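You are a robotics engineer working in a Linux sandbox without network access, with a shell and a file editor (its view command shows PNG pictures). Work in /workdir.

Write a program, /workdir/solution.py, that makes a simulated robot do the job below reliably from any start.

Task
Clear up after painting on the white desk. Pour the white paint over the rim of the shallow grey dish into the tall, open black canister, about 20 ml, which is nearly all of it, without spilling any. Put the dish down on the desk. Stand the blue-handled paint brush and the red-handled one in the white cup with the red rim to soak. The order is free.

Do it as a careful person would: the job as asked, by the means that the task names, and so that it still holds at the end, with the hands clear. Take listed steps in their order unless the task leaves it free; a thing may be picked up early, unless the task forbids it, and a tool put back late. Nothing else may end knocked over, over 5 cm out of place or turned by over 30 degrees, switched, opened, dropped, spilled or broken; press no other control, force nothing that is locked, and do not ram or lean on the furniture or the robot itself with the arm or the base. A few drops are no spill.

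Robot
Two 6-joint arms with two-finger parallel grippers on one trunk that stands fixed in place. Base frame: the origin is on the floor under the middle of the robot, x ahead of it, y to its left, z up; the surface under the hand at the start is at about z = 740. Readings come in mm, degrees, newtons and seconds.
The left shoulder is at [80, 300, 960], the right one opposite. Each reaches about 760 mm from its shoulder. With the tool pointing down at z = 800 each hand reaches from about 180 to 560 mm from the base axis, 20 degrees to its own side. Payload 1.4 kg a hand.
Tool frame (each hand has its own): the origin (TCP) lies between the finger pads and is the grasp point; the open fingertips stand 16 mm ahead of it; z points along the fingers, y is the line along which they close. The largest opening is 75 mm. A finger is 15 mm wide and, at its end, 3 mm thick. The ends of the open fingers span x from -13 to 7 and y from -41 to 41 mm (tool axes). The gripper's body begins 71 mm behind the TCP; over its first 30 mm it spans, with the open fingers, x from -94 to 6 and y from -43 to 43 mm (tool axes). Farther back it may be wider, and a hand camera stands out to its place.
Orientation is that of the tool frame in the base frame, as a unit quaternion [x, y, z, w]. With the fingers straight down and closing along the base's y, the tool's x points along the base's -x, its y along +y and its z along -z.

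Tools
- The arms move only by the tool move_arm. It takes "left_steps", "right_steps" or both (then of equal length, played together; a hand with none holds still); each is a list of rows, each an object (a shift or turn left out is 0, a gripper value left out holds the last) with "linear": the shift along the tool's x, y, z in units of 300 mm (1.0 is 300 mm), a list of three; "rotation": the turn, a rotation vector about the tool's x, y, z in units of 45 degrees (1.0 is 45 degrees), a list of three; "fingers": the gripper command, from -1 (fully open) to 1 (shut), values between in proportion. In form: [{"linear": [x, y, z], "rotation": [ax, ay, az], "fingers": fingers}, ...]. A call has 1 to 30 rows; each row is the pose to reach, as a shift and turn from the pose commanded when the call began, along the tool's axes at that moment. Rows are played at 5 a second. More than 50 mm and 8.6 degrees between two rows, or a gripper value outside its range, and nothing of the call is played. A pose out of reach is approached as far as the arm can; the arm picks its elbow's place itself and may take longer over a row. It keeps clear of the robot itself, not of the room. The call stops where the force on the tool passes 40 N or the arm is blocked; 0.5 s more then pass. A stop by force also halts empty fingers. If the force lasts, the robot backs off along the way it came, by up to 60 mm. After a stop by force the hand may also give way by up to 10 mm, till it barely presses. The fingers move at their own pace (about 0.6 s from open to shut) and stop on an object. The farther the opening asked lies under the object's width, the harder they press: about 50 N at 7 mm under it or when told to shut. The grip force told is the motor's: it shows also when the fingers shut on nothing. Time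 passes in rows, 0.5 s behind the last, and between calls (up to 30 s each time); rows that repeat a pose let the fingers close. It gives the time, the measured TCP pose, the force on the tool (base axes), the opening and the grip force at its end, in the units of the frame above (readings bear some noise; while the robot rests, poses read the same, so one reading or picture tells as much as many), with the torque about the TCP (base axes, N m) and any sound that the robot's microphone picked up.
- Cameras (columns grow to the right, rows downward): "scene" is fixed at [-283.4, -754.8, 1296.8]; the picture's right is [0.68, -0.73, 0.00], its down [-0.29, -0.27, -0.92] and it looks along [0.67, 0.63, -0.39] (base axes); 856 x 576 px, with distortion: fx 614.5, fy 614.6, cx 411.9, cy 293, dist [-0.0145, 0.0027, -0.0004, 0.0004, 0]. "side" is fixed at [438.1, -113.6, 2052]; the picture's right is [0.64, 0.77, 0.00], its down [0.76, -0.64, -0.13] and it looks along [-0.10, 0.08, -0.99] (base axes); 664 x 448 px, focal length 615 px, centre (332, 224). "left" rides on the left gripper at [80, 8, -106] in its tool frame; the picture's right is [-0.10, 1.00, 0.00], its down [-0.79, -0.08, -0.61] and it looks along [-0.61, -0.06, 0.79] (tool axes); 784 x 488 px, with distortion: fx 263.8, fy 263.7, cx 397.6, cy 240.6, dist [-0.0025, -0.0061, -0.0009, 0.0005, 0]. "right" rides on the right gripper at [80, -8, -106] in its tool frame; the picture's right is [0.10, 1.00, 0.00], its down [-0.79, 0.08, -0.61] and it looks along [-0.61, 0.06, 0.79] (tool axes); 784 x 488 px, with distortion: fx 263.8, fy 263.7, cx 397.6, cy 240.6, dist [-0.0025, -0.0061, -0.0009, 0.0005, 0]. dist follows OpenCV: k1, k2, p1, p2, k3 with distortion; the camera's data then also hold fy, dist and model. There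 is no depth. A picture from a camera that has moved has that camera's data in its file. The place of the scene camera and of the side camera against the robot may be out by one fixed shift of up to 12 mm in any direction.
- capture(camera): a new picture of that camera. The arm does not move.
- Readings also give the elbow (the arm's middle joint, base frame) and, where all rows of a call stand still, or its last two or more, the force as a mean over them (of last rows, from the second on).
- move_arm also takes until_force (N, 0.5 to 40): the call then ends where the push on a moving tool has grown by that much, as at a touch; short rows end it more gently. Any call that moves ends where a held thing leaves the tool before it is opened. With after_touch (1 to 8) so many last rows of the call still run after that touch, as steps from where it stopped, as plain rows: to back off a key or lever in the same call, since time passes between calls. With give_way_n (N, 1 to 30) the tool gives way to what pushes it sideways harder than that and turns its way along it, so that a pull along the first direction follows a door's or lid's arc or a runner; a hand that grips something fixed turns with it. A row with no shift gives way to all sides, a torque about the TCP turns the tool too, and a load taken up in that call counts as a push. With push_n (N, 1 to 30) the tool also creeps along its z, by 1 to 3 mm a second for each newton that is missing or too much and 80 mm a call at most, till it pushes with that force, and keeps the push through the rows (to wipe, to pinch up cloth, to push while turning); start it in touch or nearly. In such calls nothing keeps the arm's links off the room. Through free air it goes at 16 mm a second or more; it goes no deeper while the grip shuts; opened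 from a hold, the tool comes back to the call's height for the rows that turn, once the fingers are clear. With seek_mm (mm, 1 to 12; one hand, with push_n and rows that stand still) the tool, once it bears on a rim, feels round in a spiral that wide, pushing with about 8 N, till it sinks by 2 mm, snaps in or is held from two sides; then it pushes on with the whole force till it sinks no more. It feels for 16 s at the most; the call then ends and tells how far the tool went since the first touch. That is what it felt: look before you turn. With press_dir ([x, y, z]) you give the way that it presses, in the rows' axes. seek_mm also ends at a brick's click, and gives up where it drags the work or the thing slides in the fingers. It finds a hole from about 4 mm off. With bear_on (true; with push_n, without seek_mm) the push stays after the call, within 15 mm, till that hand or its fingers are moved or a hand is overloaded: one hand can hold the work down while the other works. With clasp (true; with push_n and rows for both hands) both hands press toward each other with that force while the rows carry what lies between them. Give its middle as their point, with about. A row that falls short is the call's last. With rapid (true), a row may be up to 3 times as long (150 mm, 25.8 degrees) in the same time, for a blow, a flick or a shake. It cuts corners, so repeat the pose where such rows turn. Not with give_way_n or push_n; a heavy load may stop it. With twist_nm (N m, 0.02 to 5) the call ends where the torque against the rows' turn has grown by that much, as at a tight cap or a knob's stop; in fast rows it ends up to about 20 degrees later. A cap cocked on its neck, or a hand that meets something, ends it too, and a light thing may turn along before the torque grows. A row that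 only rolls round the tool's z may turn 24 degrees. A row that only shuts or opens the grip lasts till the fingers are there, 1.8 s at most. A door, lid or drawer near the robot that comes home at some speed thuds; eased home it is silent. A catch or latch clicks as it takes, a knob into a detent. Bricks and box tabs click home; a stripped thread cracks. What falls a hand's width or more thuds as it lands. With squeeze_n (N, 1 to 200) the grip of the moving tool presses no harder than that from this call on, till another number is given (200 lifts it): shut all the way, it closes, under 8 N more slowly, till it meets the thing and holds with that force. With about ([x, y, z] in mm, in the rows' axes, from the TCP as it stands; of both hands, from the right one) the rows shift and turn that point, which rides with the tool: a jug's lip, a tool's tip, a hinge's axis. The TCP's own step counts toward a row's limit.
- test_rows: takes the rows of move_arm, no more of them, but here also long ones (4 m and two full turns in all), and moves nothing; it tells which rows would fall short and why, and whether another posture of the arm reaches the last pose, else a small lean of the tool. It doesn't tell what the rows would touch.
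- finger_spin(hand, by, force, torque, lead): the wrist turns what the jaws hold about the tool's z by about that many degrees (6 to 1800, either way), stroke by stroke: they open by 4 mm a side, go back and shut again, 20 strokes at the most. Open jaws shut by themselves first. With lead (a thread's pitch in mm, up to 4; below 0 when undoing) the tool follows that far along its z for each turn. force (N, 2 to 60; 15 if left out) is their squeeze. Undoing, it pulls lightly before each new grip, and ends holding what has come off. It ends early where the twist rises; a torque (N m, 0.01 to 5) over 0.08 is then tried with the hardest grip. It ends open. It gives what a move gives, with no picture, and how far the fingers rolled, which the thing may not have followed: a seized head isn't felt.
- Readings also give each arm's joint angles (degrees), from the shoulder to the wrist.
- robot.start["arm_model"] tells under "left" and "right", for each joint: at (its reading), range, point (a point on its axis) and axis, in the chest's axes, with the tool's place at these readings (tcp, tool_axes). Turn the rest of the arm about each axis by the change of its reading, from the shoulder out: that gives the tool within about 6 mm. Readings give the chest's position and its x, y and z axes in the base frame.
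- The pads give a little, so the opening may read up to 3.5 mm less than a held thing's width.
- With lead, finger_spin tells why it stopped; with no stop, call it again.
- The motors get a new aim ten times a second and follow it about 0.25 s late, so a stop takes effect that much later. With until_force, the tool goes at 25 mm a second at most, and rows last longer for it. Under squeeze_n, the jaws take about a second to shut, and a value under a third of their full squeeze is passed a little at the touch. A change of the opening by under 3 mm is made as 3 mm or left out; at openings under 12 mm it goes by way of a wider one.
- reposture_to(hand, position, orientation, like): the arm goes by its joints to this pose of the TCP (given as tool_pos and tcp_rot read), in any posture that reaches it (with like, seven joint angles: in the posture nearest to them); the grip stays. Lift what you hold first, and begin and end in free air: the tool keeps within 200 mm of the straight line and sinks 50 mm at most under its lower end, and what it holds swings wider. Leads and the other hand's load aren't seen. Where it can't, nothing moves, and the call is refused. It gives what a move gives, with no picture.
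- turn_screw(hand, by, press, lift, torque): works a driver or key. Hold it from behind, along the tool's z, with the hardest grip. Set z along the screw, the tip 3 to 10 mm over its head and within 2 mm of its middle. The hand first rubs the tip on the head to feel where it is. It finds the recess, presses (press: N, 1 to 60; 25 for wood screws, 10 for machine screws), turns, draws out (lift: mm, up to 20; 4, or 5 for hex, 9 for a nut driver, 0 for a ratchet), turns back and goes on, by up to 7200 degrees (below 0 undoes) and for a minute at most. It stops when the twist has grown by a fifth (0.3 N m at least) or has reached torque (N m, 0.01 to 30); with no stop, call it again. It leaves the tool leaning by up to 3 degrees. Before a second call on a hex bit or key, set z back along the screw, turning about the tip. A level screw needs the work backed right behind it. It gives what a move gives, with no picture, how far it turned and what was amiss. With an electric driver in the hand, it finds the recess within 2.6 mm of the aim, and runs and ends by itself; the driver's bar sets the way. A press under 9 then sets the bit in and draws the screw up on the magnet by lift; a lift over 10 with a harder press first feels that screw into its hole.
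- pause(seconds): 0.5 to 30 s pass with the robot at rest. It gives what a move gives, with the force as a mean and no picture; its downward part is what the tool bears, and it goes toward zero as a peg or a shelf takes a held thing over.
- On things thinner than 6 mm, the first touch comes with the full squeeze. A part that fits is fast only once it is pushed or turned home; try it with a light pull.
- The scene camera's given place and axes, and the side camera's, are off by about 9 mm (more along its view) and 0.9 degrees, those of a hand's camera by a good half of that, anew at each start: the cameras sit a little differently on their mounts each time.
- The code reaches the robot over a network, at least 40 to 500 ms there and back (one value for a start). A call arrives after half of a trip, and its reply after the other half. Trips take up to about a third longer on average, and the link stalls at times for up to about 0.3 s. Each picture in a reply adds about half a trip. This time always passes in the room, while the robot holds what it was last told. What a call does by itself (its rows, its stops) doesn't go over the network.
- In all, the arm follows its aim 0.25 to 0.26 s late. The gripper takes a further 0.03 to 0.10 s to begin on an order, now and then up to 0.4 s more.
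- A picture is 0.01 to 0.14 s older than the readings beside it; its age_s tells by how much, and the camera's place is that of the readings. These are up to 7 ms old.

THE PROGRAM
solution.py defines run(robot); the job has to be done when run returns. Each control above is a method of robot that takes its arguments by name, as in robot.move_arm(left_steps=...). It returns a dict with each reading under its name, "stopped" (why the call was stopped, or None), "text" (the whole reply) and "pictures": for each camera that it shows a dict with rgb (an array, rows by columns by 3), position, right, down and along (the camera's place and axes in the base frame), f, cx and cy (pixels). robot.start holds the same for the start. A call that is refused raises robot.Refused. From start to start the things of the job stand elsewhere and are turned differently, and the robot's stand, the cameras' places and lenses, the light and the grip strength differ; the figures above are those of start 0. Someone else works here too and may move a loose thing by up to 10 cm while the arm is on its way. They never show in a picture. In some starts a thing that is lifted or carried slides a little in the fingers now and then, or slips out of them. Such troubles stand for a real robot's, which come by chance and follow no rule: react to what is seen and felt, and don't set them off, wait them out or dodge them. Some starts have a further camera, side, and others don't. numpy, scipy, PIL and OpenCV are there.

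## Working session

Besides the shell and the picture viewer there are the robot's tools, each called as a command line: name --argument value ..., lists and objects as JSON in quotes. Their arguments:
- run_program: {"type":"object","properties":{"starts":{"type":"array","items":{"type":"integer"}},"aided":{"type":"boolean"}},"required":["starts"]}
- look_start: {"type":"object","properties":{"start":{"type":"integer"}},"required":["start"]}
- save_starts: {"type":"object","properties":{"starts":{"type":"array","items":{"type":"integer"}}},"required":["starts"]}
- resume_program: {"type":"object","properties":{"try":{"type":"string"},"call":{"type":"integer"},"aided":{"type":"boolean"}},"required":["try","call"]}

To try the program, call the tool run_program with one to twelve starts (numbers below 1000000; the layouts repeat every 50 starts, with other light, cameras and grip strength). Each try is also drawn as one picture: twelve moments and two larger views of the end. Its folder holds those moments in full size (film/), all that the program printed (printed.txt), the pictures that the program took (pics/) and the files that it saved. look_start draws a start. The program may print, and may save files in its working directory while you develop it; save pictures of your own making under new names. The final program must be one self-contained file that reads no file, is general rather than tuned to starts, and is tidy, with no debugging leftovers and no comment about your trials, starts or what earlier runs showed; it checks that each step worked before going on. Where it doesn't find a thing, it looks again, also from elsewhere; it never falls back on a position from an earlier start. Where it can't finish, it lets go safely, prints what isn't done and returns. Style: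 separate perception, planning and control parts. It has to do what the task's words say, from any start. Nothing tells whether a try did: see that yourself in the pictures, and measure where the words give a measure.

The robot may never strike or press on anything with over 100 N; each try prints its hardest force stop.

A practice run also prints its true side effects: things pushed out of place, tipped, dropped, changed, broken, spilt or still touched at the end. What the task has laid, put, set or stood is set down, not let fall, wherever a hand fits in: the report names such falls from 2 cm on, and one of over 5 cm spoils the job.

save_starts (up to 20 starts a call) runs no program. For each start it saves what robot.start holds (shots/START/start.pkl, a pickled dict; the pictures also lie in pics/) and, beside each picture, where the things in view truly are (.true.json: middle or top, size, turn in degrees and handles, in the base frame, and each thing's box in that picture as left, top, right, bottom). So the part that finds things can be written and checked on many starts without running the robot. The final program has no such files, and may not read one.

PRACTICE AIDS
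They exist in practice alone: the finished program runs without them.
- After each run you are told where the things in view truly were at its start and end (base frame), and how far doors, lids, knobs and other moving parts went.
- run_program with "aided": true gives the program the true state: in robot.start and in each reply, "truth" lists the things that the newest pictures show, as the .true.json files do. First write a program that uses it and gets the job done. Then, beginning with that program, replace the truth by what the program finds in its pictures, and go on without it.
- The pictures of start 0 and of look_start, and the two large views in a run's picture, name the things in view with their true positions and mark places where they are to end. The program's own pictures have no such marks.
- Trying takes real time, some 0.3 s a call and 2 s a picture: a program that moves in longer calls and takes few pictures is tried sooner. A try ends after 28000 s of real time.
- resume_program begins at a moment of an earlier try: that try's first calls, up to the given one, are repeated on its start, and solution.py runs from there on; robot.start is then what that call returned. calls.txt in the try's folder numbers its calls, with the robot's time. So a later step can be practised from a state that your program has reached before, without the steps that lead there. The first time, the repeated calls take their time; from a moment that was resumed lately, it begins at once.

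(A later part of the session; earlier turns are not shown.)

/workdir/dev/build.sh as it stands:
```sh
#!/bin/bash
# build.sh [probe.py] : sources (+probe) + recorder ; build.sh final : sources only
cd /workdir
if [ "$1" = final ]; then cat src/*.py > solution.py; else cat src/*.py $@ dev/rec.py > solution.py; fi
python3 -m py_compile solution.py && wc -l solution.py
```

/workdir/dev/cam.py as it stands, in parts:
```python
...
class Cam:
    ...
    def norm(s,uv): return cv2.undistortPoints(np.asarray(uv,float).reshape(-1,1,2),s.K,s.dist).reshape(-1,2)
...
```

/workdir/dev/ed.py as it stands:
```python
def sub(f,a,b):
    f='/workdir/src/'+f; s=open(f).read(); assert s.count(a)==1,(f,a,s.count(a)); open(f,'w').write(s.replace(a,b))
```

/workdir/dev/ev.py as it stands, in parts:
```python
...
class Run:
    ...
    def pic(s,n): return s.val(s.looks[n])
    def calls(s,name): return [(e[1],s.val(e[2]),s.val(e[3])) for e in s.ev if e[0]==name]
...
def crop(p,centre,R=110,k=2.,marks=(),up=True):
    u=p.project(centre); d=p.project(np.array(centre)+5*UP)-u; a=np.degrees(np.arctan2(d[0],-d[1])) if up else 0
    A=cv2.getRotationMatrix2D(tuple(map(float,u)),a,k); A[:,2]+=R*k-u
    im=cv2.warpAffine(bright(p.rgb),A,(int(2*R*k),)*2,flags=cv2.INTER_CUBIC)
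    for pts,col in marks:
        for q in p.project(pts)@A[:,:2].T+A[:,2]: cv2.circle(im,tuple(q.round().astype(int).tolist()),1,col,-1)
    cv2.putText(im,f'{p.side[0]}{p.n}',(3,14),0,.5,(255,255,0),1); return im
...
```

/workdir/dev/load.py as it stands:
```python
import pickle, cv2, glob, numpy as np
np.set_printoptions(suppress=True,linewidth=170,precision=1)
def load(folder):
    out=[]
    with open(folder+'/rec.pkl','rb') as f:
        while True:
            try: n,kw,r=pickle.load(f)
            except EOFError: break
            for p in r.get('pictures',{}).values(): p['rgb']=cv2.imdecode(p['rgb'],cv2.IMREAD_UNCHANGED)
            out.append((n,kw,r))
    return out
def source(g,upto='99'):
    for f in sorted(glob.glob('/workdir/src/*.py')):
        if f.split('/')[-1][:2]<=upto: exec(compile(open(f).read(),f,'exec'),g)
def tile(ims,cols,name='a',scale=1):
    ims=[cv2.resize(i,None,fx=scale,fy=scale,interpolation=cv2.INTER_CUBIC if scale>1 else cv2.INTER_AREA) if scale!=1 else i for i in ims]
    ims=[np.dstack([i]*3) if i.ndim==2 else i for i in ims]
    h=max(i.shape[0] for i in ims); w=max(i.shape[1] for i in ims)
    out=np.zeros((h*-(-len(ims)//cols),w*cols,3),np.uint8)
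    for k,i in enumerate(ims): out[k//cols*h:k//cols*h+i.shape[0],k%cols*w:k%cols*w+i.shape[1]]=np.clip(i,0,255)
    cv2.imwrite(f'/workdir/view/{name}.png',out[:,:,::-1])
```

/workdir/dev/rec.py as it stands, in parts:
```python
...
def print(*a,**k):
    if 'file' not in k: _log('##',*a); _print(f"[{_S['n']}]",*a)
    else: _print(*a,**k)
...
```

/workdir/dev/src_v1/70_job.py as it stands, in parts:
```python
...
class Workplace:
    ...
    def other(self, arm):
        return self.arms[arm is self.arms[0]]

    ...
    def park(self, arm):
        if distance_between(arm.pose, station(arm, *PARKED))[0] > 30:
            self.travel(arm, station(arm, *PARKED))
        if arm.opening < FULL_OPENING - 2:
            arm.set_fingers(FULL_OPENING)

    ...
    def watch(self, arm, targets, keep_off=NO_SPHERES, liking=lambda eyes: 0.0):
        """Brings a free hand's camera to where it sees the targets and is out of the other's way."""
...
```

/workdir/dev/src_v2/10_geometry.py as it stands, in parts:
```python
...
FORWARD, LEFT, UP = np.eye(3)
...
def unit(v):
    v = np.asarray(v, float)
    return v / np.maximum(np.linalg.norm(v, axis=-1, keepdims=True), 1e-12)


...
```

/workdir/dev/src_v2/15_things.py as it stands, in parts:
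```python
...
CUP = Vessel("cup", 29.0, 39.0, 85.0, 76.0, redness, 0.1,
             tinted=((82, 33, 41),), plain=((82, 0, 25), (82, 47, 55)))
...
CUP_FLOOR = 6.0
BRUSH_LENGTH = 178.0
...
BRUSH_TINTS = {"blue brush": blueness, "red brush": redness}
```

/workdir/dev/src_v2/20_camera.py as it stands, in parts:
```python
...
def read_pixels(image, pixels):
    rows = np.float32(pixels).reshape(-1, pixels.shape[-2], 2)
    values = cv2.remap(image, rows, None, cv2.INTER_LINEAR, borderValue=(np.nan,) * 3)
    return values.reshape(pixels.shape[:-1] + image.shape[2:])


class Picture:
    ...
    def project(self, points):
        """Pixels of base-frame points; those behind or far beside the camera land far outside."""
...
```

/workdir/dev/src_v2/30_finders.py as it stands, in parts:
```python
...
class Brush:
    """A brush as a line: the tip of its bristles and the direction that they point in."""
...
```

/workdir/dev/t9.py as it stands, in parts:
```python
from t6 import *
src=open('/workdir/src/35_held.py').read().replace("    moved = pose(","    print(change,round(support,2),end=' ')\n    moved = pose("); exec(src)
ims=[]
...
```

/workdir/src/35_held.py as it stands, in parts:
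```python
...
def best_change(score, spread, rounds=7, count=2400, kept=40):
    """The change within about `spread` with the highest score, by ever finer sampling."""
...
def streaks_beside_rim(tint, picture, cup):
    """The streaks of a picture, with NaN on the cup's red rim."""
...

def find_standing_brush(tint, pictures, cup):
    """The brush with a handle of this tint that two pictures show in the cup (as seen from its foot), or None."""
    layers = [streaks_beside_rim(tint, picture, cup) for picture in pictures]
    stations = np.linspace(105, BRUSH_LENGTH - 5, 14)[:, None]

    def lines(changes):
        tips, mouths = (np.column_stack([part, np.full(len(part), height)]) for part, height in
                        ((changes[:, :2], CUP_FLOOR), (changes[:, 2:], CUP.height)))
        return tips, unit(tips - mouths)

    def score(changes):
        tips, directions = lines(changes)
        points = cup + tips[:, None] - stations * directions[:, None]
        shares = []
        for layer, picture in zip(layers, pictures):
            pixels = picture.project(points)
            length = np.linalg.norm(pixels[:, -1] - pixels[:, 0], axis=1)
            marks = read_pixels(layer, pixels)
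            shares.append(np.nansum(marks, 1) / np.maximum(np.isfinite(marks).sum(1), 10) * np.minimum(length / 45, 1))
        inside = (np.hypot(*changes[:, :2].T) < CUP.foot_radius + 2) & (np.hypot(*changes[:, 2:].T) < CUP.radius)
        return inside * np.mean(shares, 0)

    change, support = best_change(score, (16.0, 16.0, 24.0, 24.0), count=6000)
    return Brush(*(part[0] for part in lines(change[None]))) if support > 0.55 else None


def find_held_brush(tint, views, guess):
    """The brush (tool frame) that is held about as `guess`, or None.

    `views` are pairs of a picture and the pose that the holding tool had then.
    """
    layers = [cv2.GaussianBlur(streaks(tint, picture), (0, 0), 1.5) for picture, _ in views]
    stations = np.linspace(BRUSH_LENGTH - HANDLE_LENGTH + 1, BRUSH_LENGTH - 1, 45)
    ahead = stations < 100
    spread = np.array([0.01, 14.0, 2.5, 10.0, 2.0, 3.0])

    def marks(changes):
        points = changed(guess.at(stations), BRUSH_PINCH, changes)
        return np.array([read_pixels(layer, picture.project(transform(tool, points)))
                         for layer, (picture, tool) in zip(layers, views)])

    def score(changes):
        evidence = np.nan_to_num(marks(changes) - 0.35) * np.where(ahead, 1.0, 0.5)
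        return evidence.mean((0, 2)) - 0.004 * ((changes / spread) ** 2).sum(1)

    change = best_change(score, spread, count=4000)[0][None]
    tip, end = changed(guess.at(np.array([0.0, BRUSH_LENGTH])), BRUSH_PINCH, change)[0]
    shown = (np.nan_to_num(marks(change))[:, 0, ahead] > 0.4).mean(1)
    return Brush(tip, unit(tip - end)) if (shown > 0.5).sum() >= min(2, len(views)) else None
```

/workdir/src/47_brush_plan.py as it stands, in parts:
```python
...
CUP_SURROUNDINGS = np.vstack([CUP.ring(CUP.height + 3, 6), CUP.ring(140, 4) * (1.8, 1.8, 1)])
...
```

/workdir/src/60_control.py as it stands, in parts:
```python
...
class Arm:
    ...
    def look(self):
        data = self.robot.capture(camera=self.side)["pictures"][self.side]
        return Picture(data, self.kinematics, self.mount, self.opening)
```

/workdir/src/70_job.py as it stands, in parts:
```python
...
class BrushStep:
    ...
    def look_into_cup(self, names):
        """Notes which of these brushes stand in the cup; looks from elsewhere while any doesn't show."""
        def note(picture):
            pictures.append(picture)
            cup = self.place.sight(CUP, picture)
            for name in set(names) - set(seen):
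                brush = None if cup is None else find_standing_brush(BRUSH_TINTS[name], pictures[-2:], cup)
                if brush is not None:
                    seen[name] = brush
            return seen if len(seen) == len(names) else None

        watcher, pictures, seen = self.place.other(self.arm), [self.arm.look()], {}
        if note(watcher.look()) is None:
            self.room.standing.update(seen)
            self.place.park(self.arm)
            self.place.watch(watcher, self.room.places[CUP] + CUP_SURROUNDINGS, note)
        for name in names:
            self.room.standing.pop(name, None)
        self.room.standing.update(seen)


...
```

```bash
cd /workdir/dev; rm -f ../view/*.png; python3 - <<'E'
from ev import *
ims=[]
for name,ns in (('026_start314',(139,170,171,175,177,179,183,211)),('026_start313',(170,174,176,178))):
    r=Run(name); cup=r.calls('find_standing_brush')[-1][1][2]
    for n in ns: ims.append(crop(r.pic(n),cup+100*UP,R=90,k=1.8))
tile(ims,4)
E
grep -n "standing_brush\|find_brush" ../runs/026_start313/log.txt | cut -c1-150 | tail -8
```

```text
76:[142 229s] find_brush redness [P142] -> B([ 537.2 -327.   743.7] [   1. -100.   -0.]) 
85:[170 271s] find_standing_brush redness [P169,P170] -> B([-18.4 -17.9   6. ] [-34. -46. -82.]) 
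86:[170 271s] find_standing_brush blueness [P169,P170] -> None 
89:[174 281s] find_standing_brush blueness [P170,P174] -> None 
91:[176 284s] find_standing_brush blueness [P174,P176] -> None 
93:[178 287s] find_standing_brush blueness [P176,P178] -> None 
95:[180 287s] find_standing_brush blueness [P179,P180] -> None 
97:[182 290s] find_standing_brush blueness [P180,P182] -> B([-17.6 -25.4   6. ] [-27. -47. -84.]) 
```

View /workdir/view/a.png

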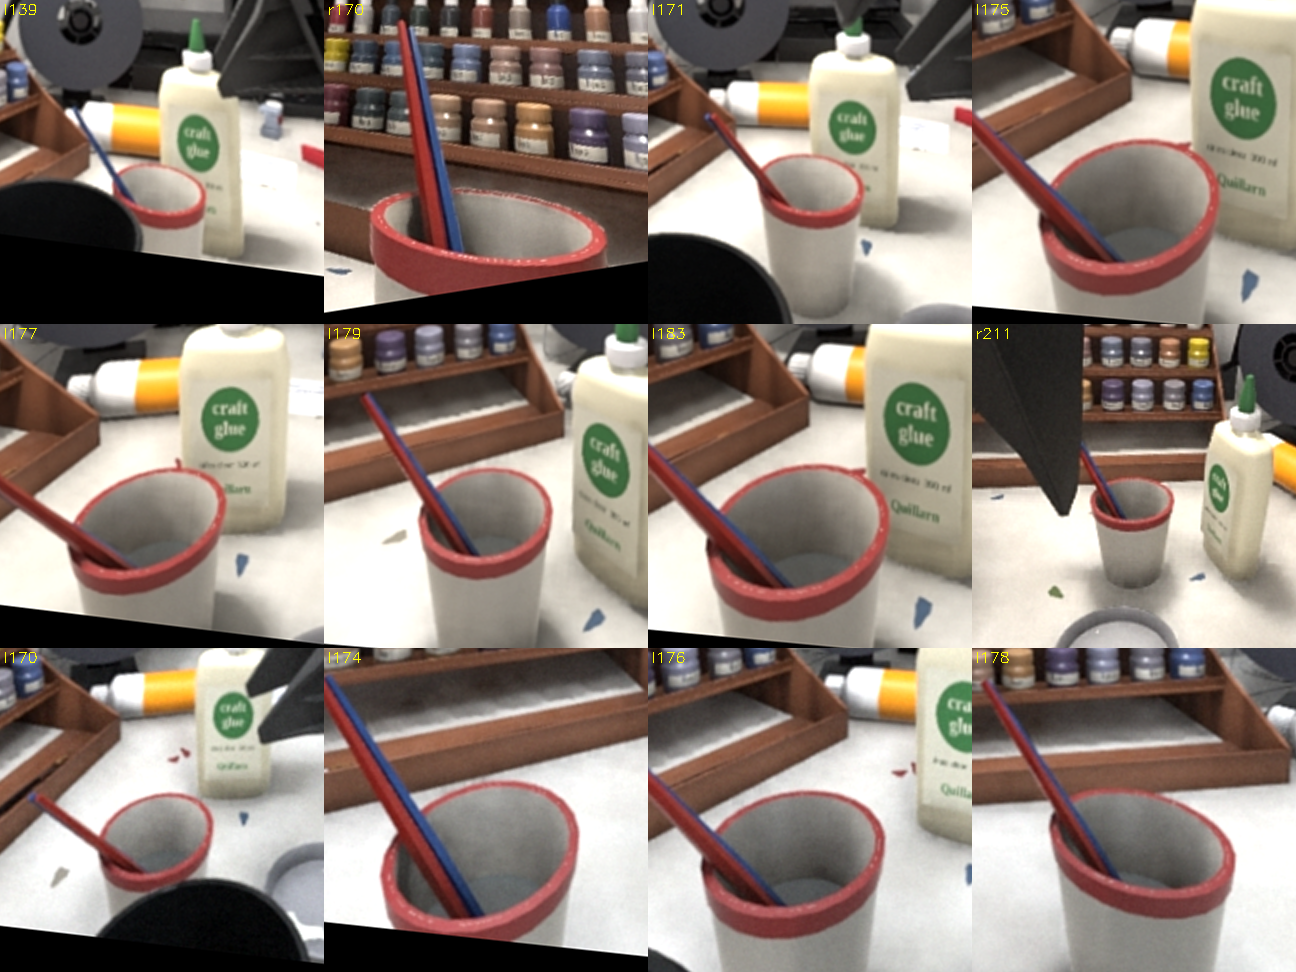

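```bash
cd /workdir; python3 - <<'E'
import sys; sys.path.insert(0,'dev')
from ed import sub
sub('35_held.py','''    """The brush with a handle of this tint that two pictures show in the cup (as seen from its foot), or None."""''',
'''    """The brush with a handle of this tint that two of the pictures show in the cup (from its foot), or None."""''')
sub('35_held.py','return inside * np.mean(shares, 0)','return inside * np.sort(shares, axis=0)[-2:].mean(0)')
sub('70_job.py','find_standing_brush(BRUSH_TINTS[name], pictures[-2:], cup)','find_standing_brush(BRUSH_TINTS[name], pictures, cup)')
sub('70_job.py','''        if note(watcher.look()) is None:
            self.room.standing.update(seen)
            self.place.park(self.arm)
            self.place.watch(watcher, self.room.places[CUP] + CUP_SURROUNDINGS, note)
''','''        note(watcher.look())
        for arm in (watcher, self.arm):
            if len(seen) < len(names):
                self.room.standing.update(seen)
                self.place.park(self.place.other(arm))
                self.place.watch(arm, self.room.places[CUP] + CUP_SURROUNDINGS, note)
''')
E
cd dev; cat > w5.py <<'E'
# scores of standing-brush check: positives (growing picture sets) and negatives (empty cup / only blue)
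from ev import *
from multiprocessing import Pool
import ev
G=find_standing_brush.__globals__; bc=G['best_change']; S=[]
def spy(*a,**k):
    r=bc(*a,**k); S.append(r[1]); return r
G['best_change']=spy
def sc(t,ps,cup): find_standing_brush(t,ps,cup); return S[-1]
def one(name):
    r=Run(name); C=r.calls('find_standing_brush'); cup=C[-1][1][2]
    first=C[0][1][1]; n0=[c[0] for c in C if c[1][0] is redness][0]
    ns=sorted({p.n for c in C if c[0]>=n0 for p in c[1][1]}); ps=[r.pic(n) for n in ns]
    early=[r.pic(n) for n in sorted(r.looks) if 36<n<first[0].n-25]
    def sees(p):
        u=p.project(cup+np.array([[0,0,85],[0,0,150.]])); return np.isfinite(u).all() and (u>0).all() and (u<(784,488)).all()
    early=[p for p in early if sees(p)][-8:]; sv=[p for p in [r.pic(n) for n in sorted(r.looks) if n<=36] if sees(p)][-8:]
    neg=[sc(t,q,cup) if len(q)>1 else 0 for q in (early,sv) for t in (blueness,redness)]+[sc(redness,first,cup)]
    pos=[[sc(t,ps[:k],cup) for k in range(2,min(len(ps),5)+1)] for t in (blueness,redness)]
    return name,neg,pos
if __name__=='__main__':
    names=[f.split('/')[-1] for f in sorted(sum([glob.glob(f'/workdir/runs/{p}*') for p in sys.argv[1:]],[]))]
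    with Pool(2) as P: R=P.map(one,names)
    print('neg max per column',np.max([x[1] for x in R],0).round(2))
    for n,neg,pos in R:
        if max(neg)>0.45 or min(pos[0][0],pos[1][0])<0.62: print(n,'neg',np.round(neg,2),'blue',np.round(pos[0],2),'red',np.round(pos[1],2))
E
python3 - <<'E'
import numpy as np
E
OMP_NUM_THREADS=1 python3 -c "
import numpy as np; import runpy,sys
sys.argv=['w5.py','024','025','026']; np.set_printoptions(precision=2); runpy.run_path('w5.py',run_name='__main__')" 2>&1 | tail -30
```

```text
neg max per column [0.3 0.8 0.3 0.8 0.5]
024_start156 neg [0.1 0.2 0.1 0.3 0.4] blue [0.5 1.  1. ] red [1. 1. 1.]
024_start203 neg [0.2 0.3 0.2 0.4 0.2] blue [0.6] red [1.]
024_start39 neg [0.2 0.4 0.  0.7 0.4] blue [0.9] red [0.8]
024_start41 neg [0.1 0.4 0.1 0.5 0.2] blue [1.] red [1.]
024_start42 neg [0.2 0.3 0.  0.5 0.3] blue [1.] red [1.]
024_start44 neg [0.2 0.8 0.1 0.6 0.2] blue [1.] red [1.]
024_start48 neg [0.1 0.1 0.1 0.6 0.4] blue [0.5 1.  1. ] red [1. 1. 1.]
025_start206 neg [0.1 0.3 0.1 0.4 0.5] blue [0.7] red [0.9]
025_start60 neg [0.2 0.7 0.2 0.2 0.2] blue [1.] red [1.]
025_start71 neg [0.1 0.2 0.1 0.5 0.3] blue [0.6] red [1.]
025_start97 neg [0.2 0.6 0.1 0.3 0.3] blue [1.] red [0.7]
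026_start304 neg [0.2 0.4 0.  0.8 0.3] blue [1.] red [1.]
026_start307 neg [0.2 0.6 0.  0.6 0.2] blue [1.] red [0.6]
026_start308 neg [0.1 0.2 0.  0.6 0.3] blue [1.] red [1.]
026_start309 neg [0.3 0.3 0.1 0.4 0.2] blue [1.] red [0.6]
026_start311 neg [0.2 0.2 0.  0.6 0.3] blue [1.] red [0.9]
026_start313 neg [0.3 0.4 0.2 0.3 0.2] blue [0.5 1.  1.  1. ] red [1. 1. 1. 1.]
026_start314 neg [0.  0.4 0.1 0.7 0.2] blue [0.5 0.5 0.5 0.8] red [1. 1. 1. 1.]
```

```bash
cd /workdir; python3 - <<'E'
import re
f='/workdir/src/35_held.py'; s=open(f).read()
a=s.index('def find_standing_brush'); b=s.index('def find_held_brush')
s=s[:a]+'''def find_standing_brush(tint, pictures, cup):
    """The brush with a handle of this tint that stands in the cup (as seen from the cup's foot), or None.

    One of the pictures has to show the handle; the rest may show the other brush in front of it.
    """
    layers = [np.dstack([streaks_beside_rim(each, picture, cup) for each in (tint, *BRUSH_TINTS.values())])
              for picture in pictures]
    stations = np.linspace(105, BRUSH_LENGTH - 5, 14)[:, None]

    def lines(changes):
        tips, mouths = (np.column_stack([part, np.full(len(part), height)]) for part, height in
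                        ((changes[:, :2], CUP_FLOOR), (changes[:, 2:], CUP.height)))
        return tips, unit(tips - mouths)

    def score(changes):
        tips, directions = lines(changes)
        points = cup + tips[:, None] - stations * directions[:, None]
        shares = []
        for layer, picture in zip(layers, pictures):
            pixels = picture.project(points)
            marks = read_pixels(layer, pixels)
            length = np.linalg.norm(pixels[:, -1] - pixels[:, 0], axis=1)
            weight = np.minimum(length / 45, 1) / np.maximum(np.isfinite(marks[..., 0]).sum(1), 10)
            shares.append([weight * np.nansum(part, 1) for part in (marks[..., 0], marks.max(-1))])
        own, either = np.moveaxis(shares, 1, 0)
        inside = (np.hypot(*changes[:, :2].T) < CUP.foot_radius + 2) & (np.hypot(*changes[:, 2:].T) < CUP.radius)
        return inside * np.minimum(own.max(0) - 0.15, either.mean(0))

    change, support = best_change(score, (16.0, 16.0, 24.0, 24.0), count=6000)
    return Brush(*(part[0] for part in lines(change[None]))) if support > 0.55 else None


'''+s[b:]
open(f,'w').write(s)
E
sed -n 1,30p src/20_camera.py; cd dev; sed -i 's/np.round(\([a-z0-9\[]*\]\?\),2)/(100*np.array(\1)).astype(int)/g; s/np.max(\[x\[1\] for x in R\],0).round(2)/(100*np.max([x[1] for x in R],0)).astype(int)/' w5.py; OMP_NUM_THREADS=1 python3 w5.py 024 025 026 | tail -30
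```

```text
# ======================================================================================
# Perception: pictures and self-calibration
# ======================================================================================

def mount_error(errors):
    return pose(rotation(errors[6:9]), errors[9:12])


def level_grid(area, step, height):
    """Points of a level grid over an area ([[x, y], [x, y]]), indexed by x, then y."""
    xs, ys = (np.arange(low, high + step / 2, step) for low, high in np.transpose(area))
    return np.stack(np.broadcast_arrays(xs[:, None], ys[None, :], height), -1)


def read_pixels(image, pixels):
    rows = np.float32(pixels).reshape(-1, pixels.shape[-2], 2)
    values = cv2.remap(image, rows, None, cv2.INTER_LINEAR, borderValue=(np.nan,) * 3)
    return values.reshape(pixels.shape[:-1] + image.shape[2:])


class Picture:
    """A picture of a hand camera. Its poses follow the arm's current calibration."""

    def __init__(self, data, kinematics, mount, opening):
        self.rgb = data["rgb"]
        self.kinematics, self.mount, self.opening = kinematics, mount, opening
        self.read_tool = self.stated_pose(data) @ inverse(mount)
        self.matrix = np.array([[data["f"], 0, data["cx"]],
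                                [0, data.get("fy", data["f"]), data["cy"]], [0, 0, 1.0]])
        self.distortion = np.array(data.get("dist", np.zeros(5)), float)
neg max per column [16 22 19 45 46]
024_start48 neg [ 0  0  0 14 46] blue [85 85 85] red [85 85 85]
026_start304 neg [ 6 12  0 45 25] blue [85] red [85]
```

```bash
cd /workdir/dev; for s in 303 309; do grep "standing_dish\|fingers left\|held_dish\|!!" ../runs/026_start$s/log.txt | cut -c1-140 | sed -n 2,9p; done; rm -f ../view/*.png; python3 - <<'E'
from ev import *
ims=[]
for name in ('026_start303','026_start309'):
    r=Run(name); d=r.calls('find_standing_dish')[1][2]
    ns=[n for n in sorted(r.looks) if r.looks[n][2]=='left' and n>=r.calls('find_standing_dish')[1][0]][:3]
    for n in ns: ims.append(crop(r.pic(n),d+[0,15,20.],R=150,k=1.4))
    for i in range(46,57):
        n,kw,x=r.L[i]
        if n=='move_arm': print(i,x['left_width'],x['left_finger_force'],x['left_tool_pos'][2],end=' | ')
    print()
tile(ims,3)
E
```

```text
[42 78s] find_standing_dish P42 [498.8  46.2 740. ] -> [500.3  44.4 741.4] 
[47 86s] find_standing_dish P47 [500.3  44.4 740. ] -> [501.6  44.5 740.7] 
[53 95s] fingers left 0 -> 2.8 60.0 at [527.7  84.6 757.3] lead [ -7.4   4.7 -13.9]
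[54 98s] !! {'stopped': 'stopped in row 11 (left hand): the held thing left the tool; the commanded pose is now the measured one'}
[55 100s] fingers left 20.0 -> 20.1 0.2 at [523.7  86.1 778.2] lead [ 0.   0.  -0.1]
[57 105s] fingers left 20.0 -> 20.1 0.1 at [508.7  92.9 834.3] lead [-1.3  0.7  3.9]
[59 106s] find_standing_dish P59 [501.6  44.5 740. ] -> [497.1  44.5 740.9] 
[62 112s] find_standing_dish P62 [497.1  44.5 740. ] -> [497.1  43.  740.4] 
[42 79s] find_standing_dish P42 [465.4  -4.  740. ] -> [466.5  -5.  742. ] 
[45 85s] find_standing_dish P45 [466.5  -5.  740. ] -> [467.9  -4.4 741.7] 
[51 94s] fingers left 0 -> 3.7 56.0 at [496.5  33.1 756.6] lead [ -6.    6.  -14.1]
[53 97s] find_held_dish P53 T([ 0.4 47.2 15. ] [ -2. 145.  -7.]) -> T([ 0.9 48.7 25.6] [ -8. 147. -10.]) 
[55 100s] find_held_dish P55 T([ 0.4 47.2 15. ] [ -2. 145.  -7.]) -> T([ 0.2 49.  25.7] [ -9. 147. -10.]) 
[61 109s] fingers left 20.0 -> 19.7 0.1 at [495.1  34.9 760.7] lead [-2.2  1.5 -5.8]
[63 114s] fingers left 20.0 -> 19.7 0.1 at [480.8  43.9 815.5] lead [-1.1  0.4  5.2]
[65 116s] find_standing_dish P65 [467.9  -4.4 740. ] -> [468.9  -8.  741.4] 
46 20.1 0.1 780.3 | 48 20.1 0.0 764.3 | 49 20.1 0.1 759.3 | 50 20.1 0.0 756.1 | 51 20.1 0.1 755.8 | 52 20.1 0.4 755.5 | 53 2.8 60.0 757.0 | 54 0.0 42.4 777.6 | 55 20.1 0.2 777.7 | 56 20.1 0.0 833.2 | 
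46 20.4 0.0 768.2 | 47 20.4 0.0 765.5 | 48 20.4 0.1 761.6 | 49 20.4 0.0 761.3 | 50 20.4 0.5 761.0 | 51 3.7 56.0 762.1 | 52 1.7 55.6 780.1 | 54 1.7 56.2 788.2 | 56 1.7 55.9 779.2 | 
```

View /workdir/view/a.png

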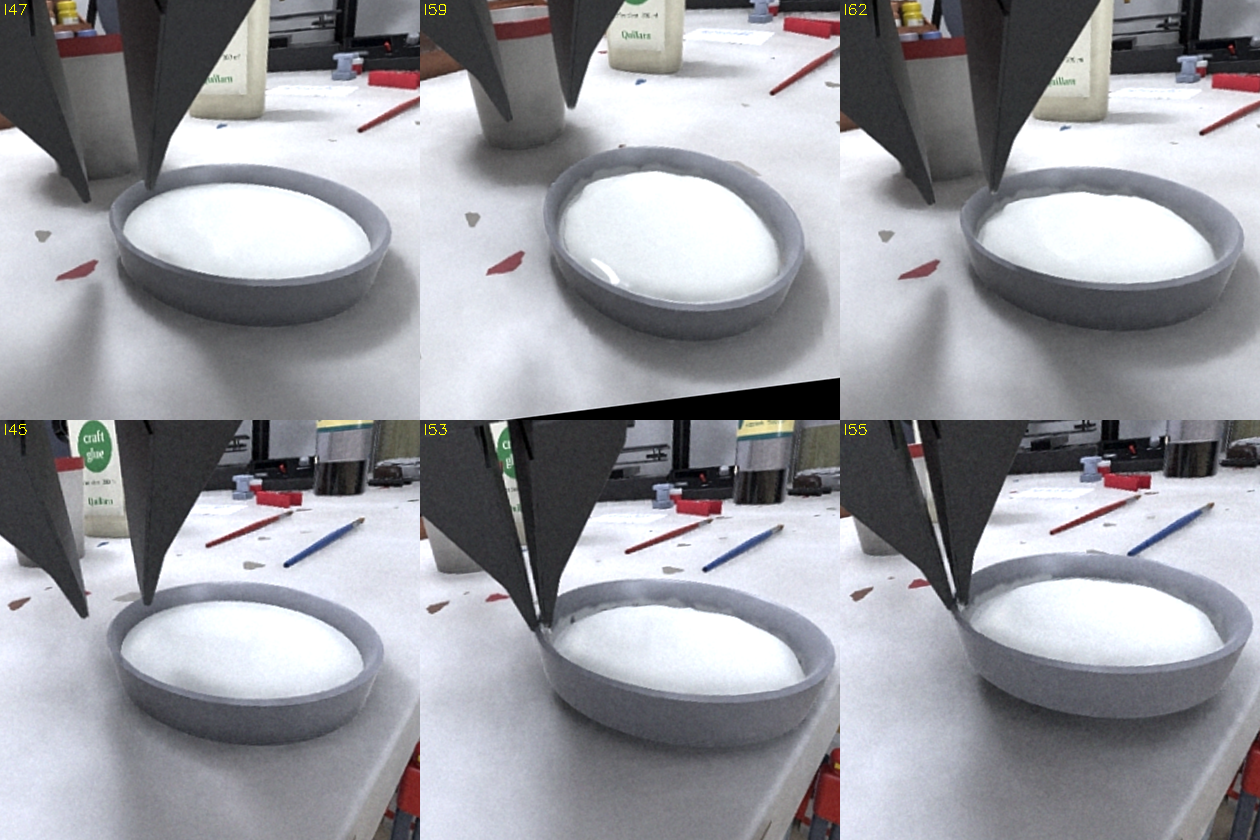

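```bash
cd /workdir; dev/build.sh; rm -rf dev/src_v3; cp -r src dev/src_v3; df -h /workdir | tail -1
```

```text
1922 solution.py
/dev/vda        252G  8.8G   73G  11% /
```

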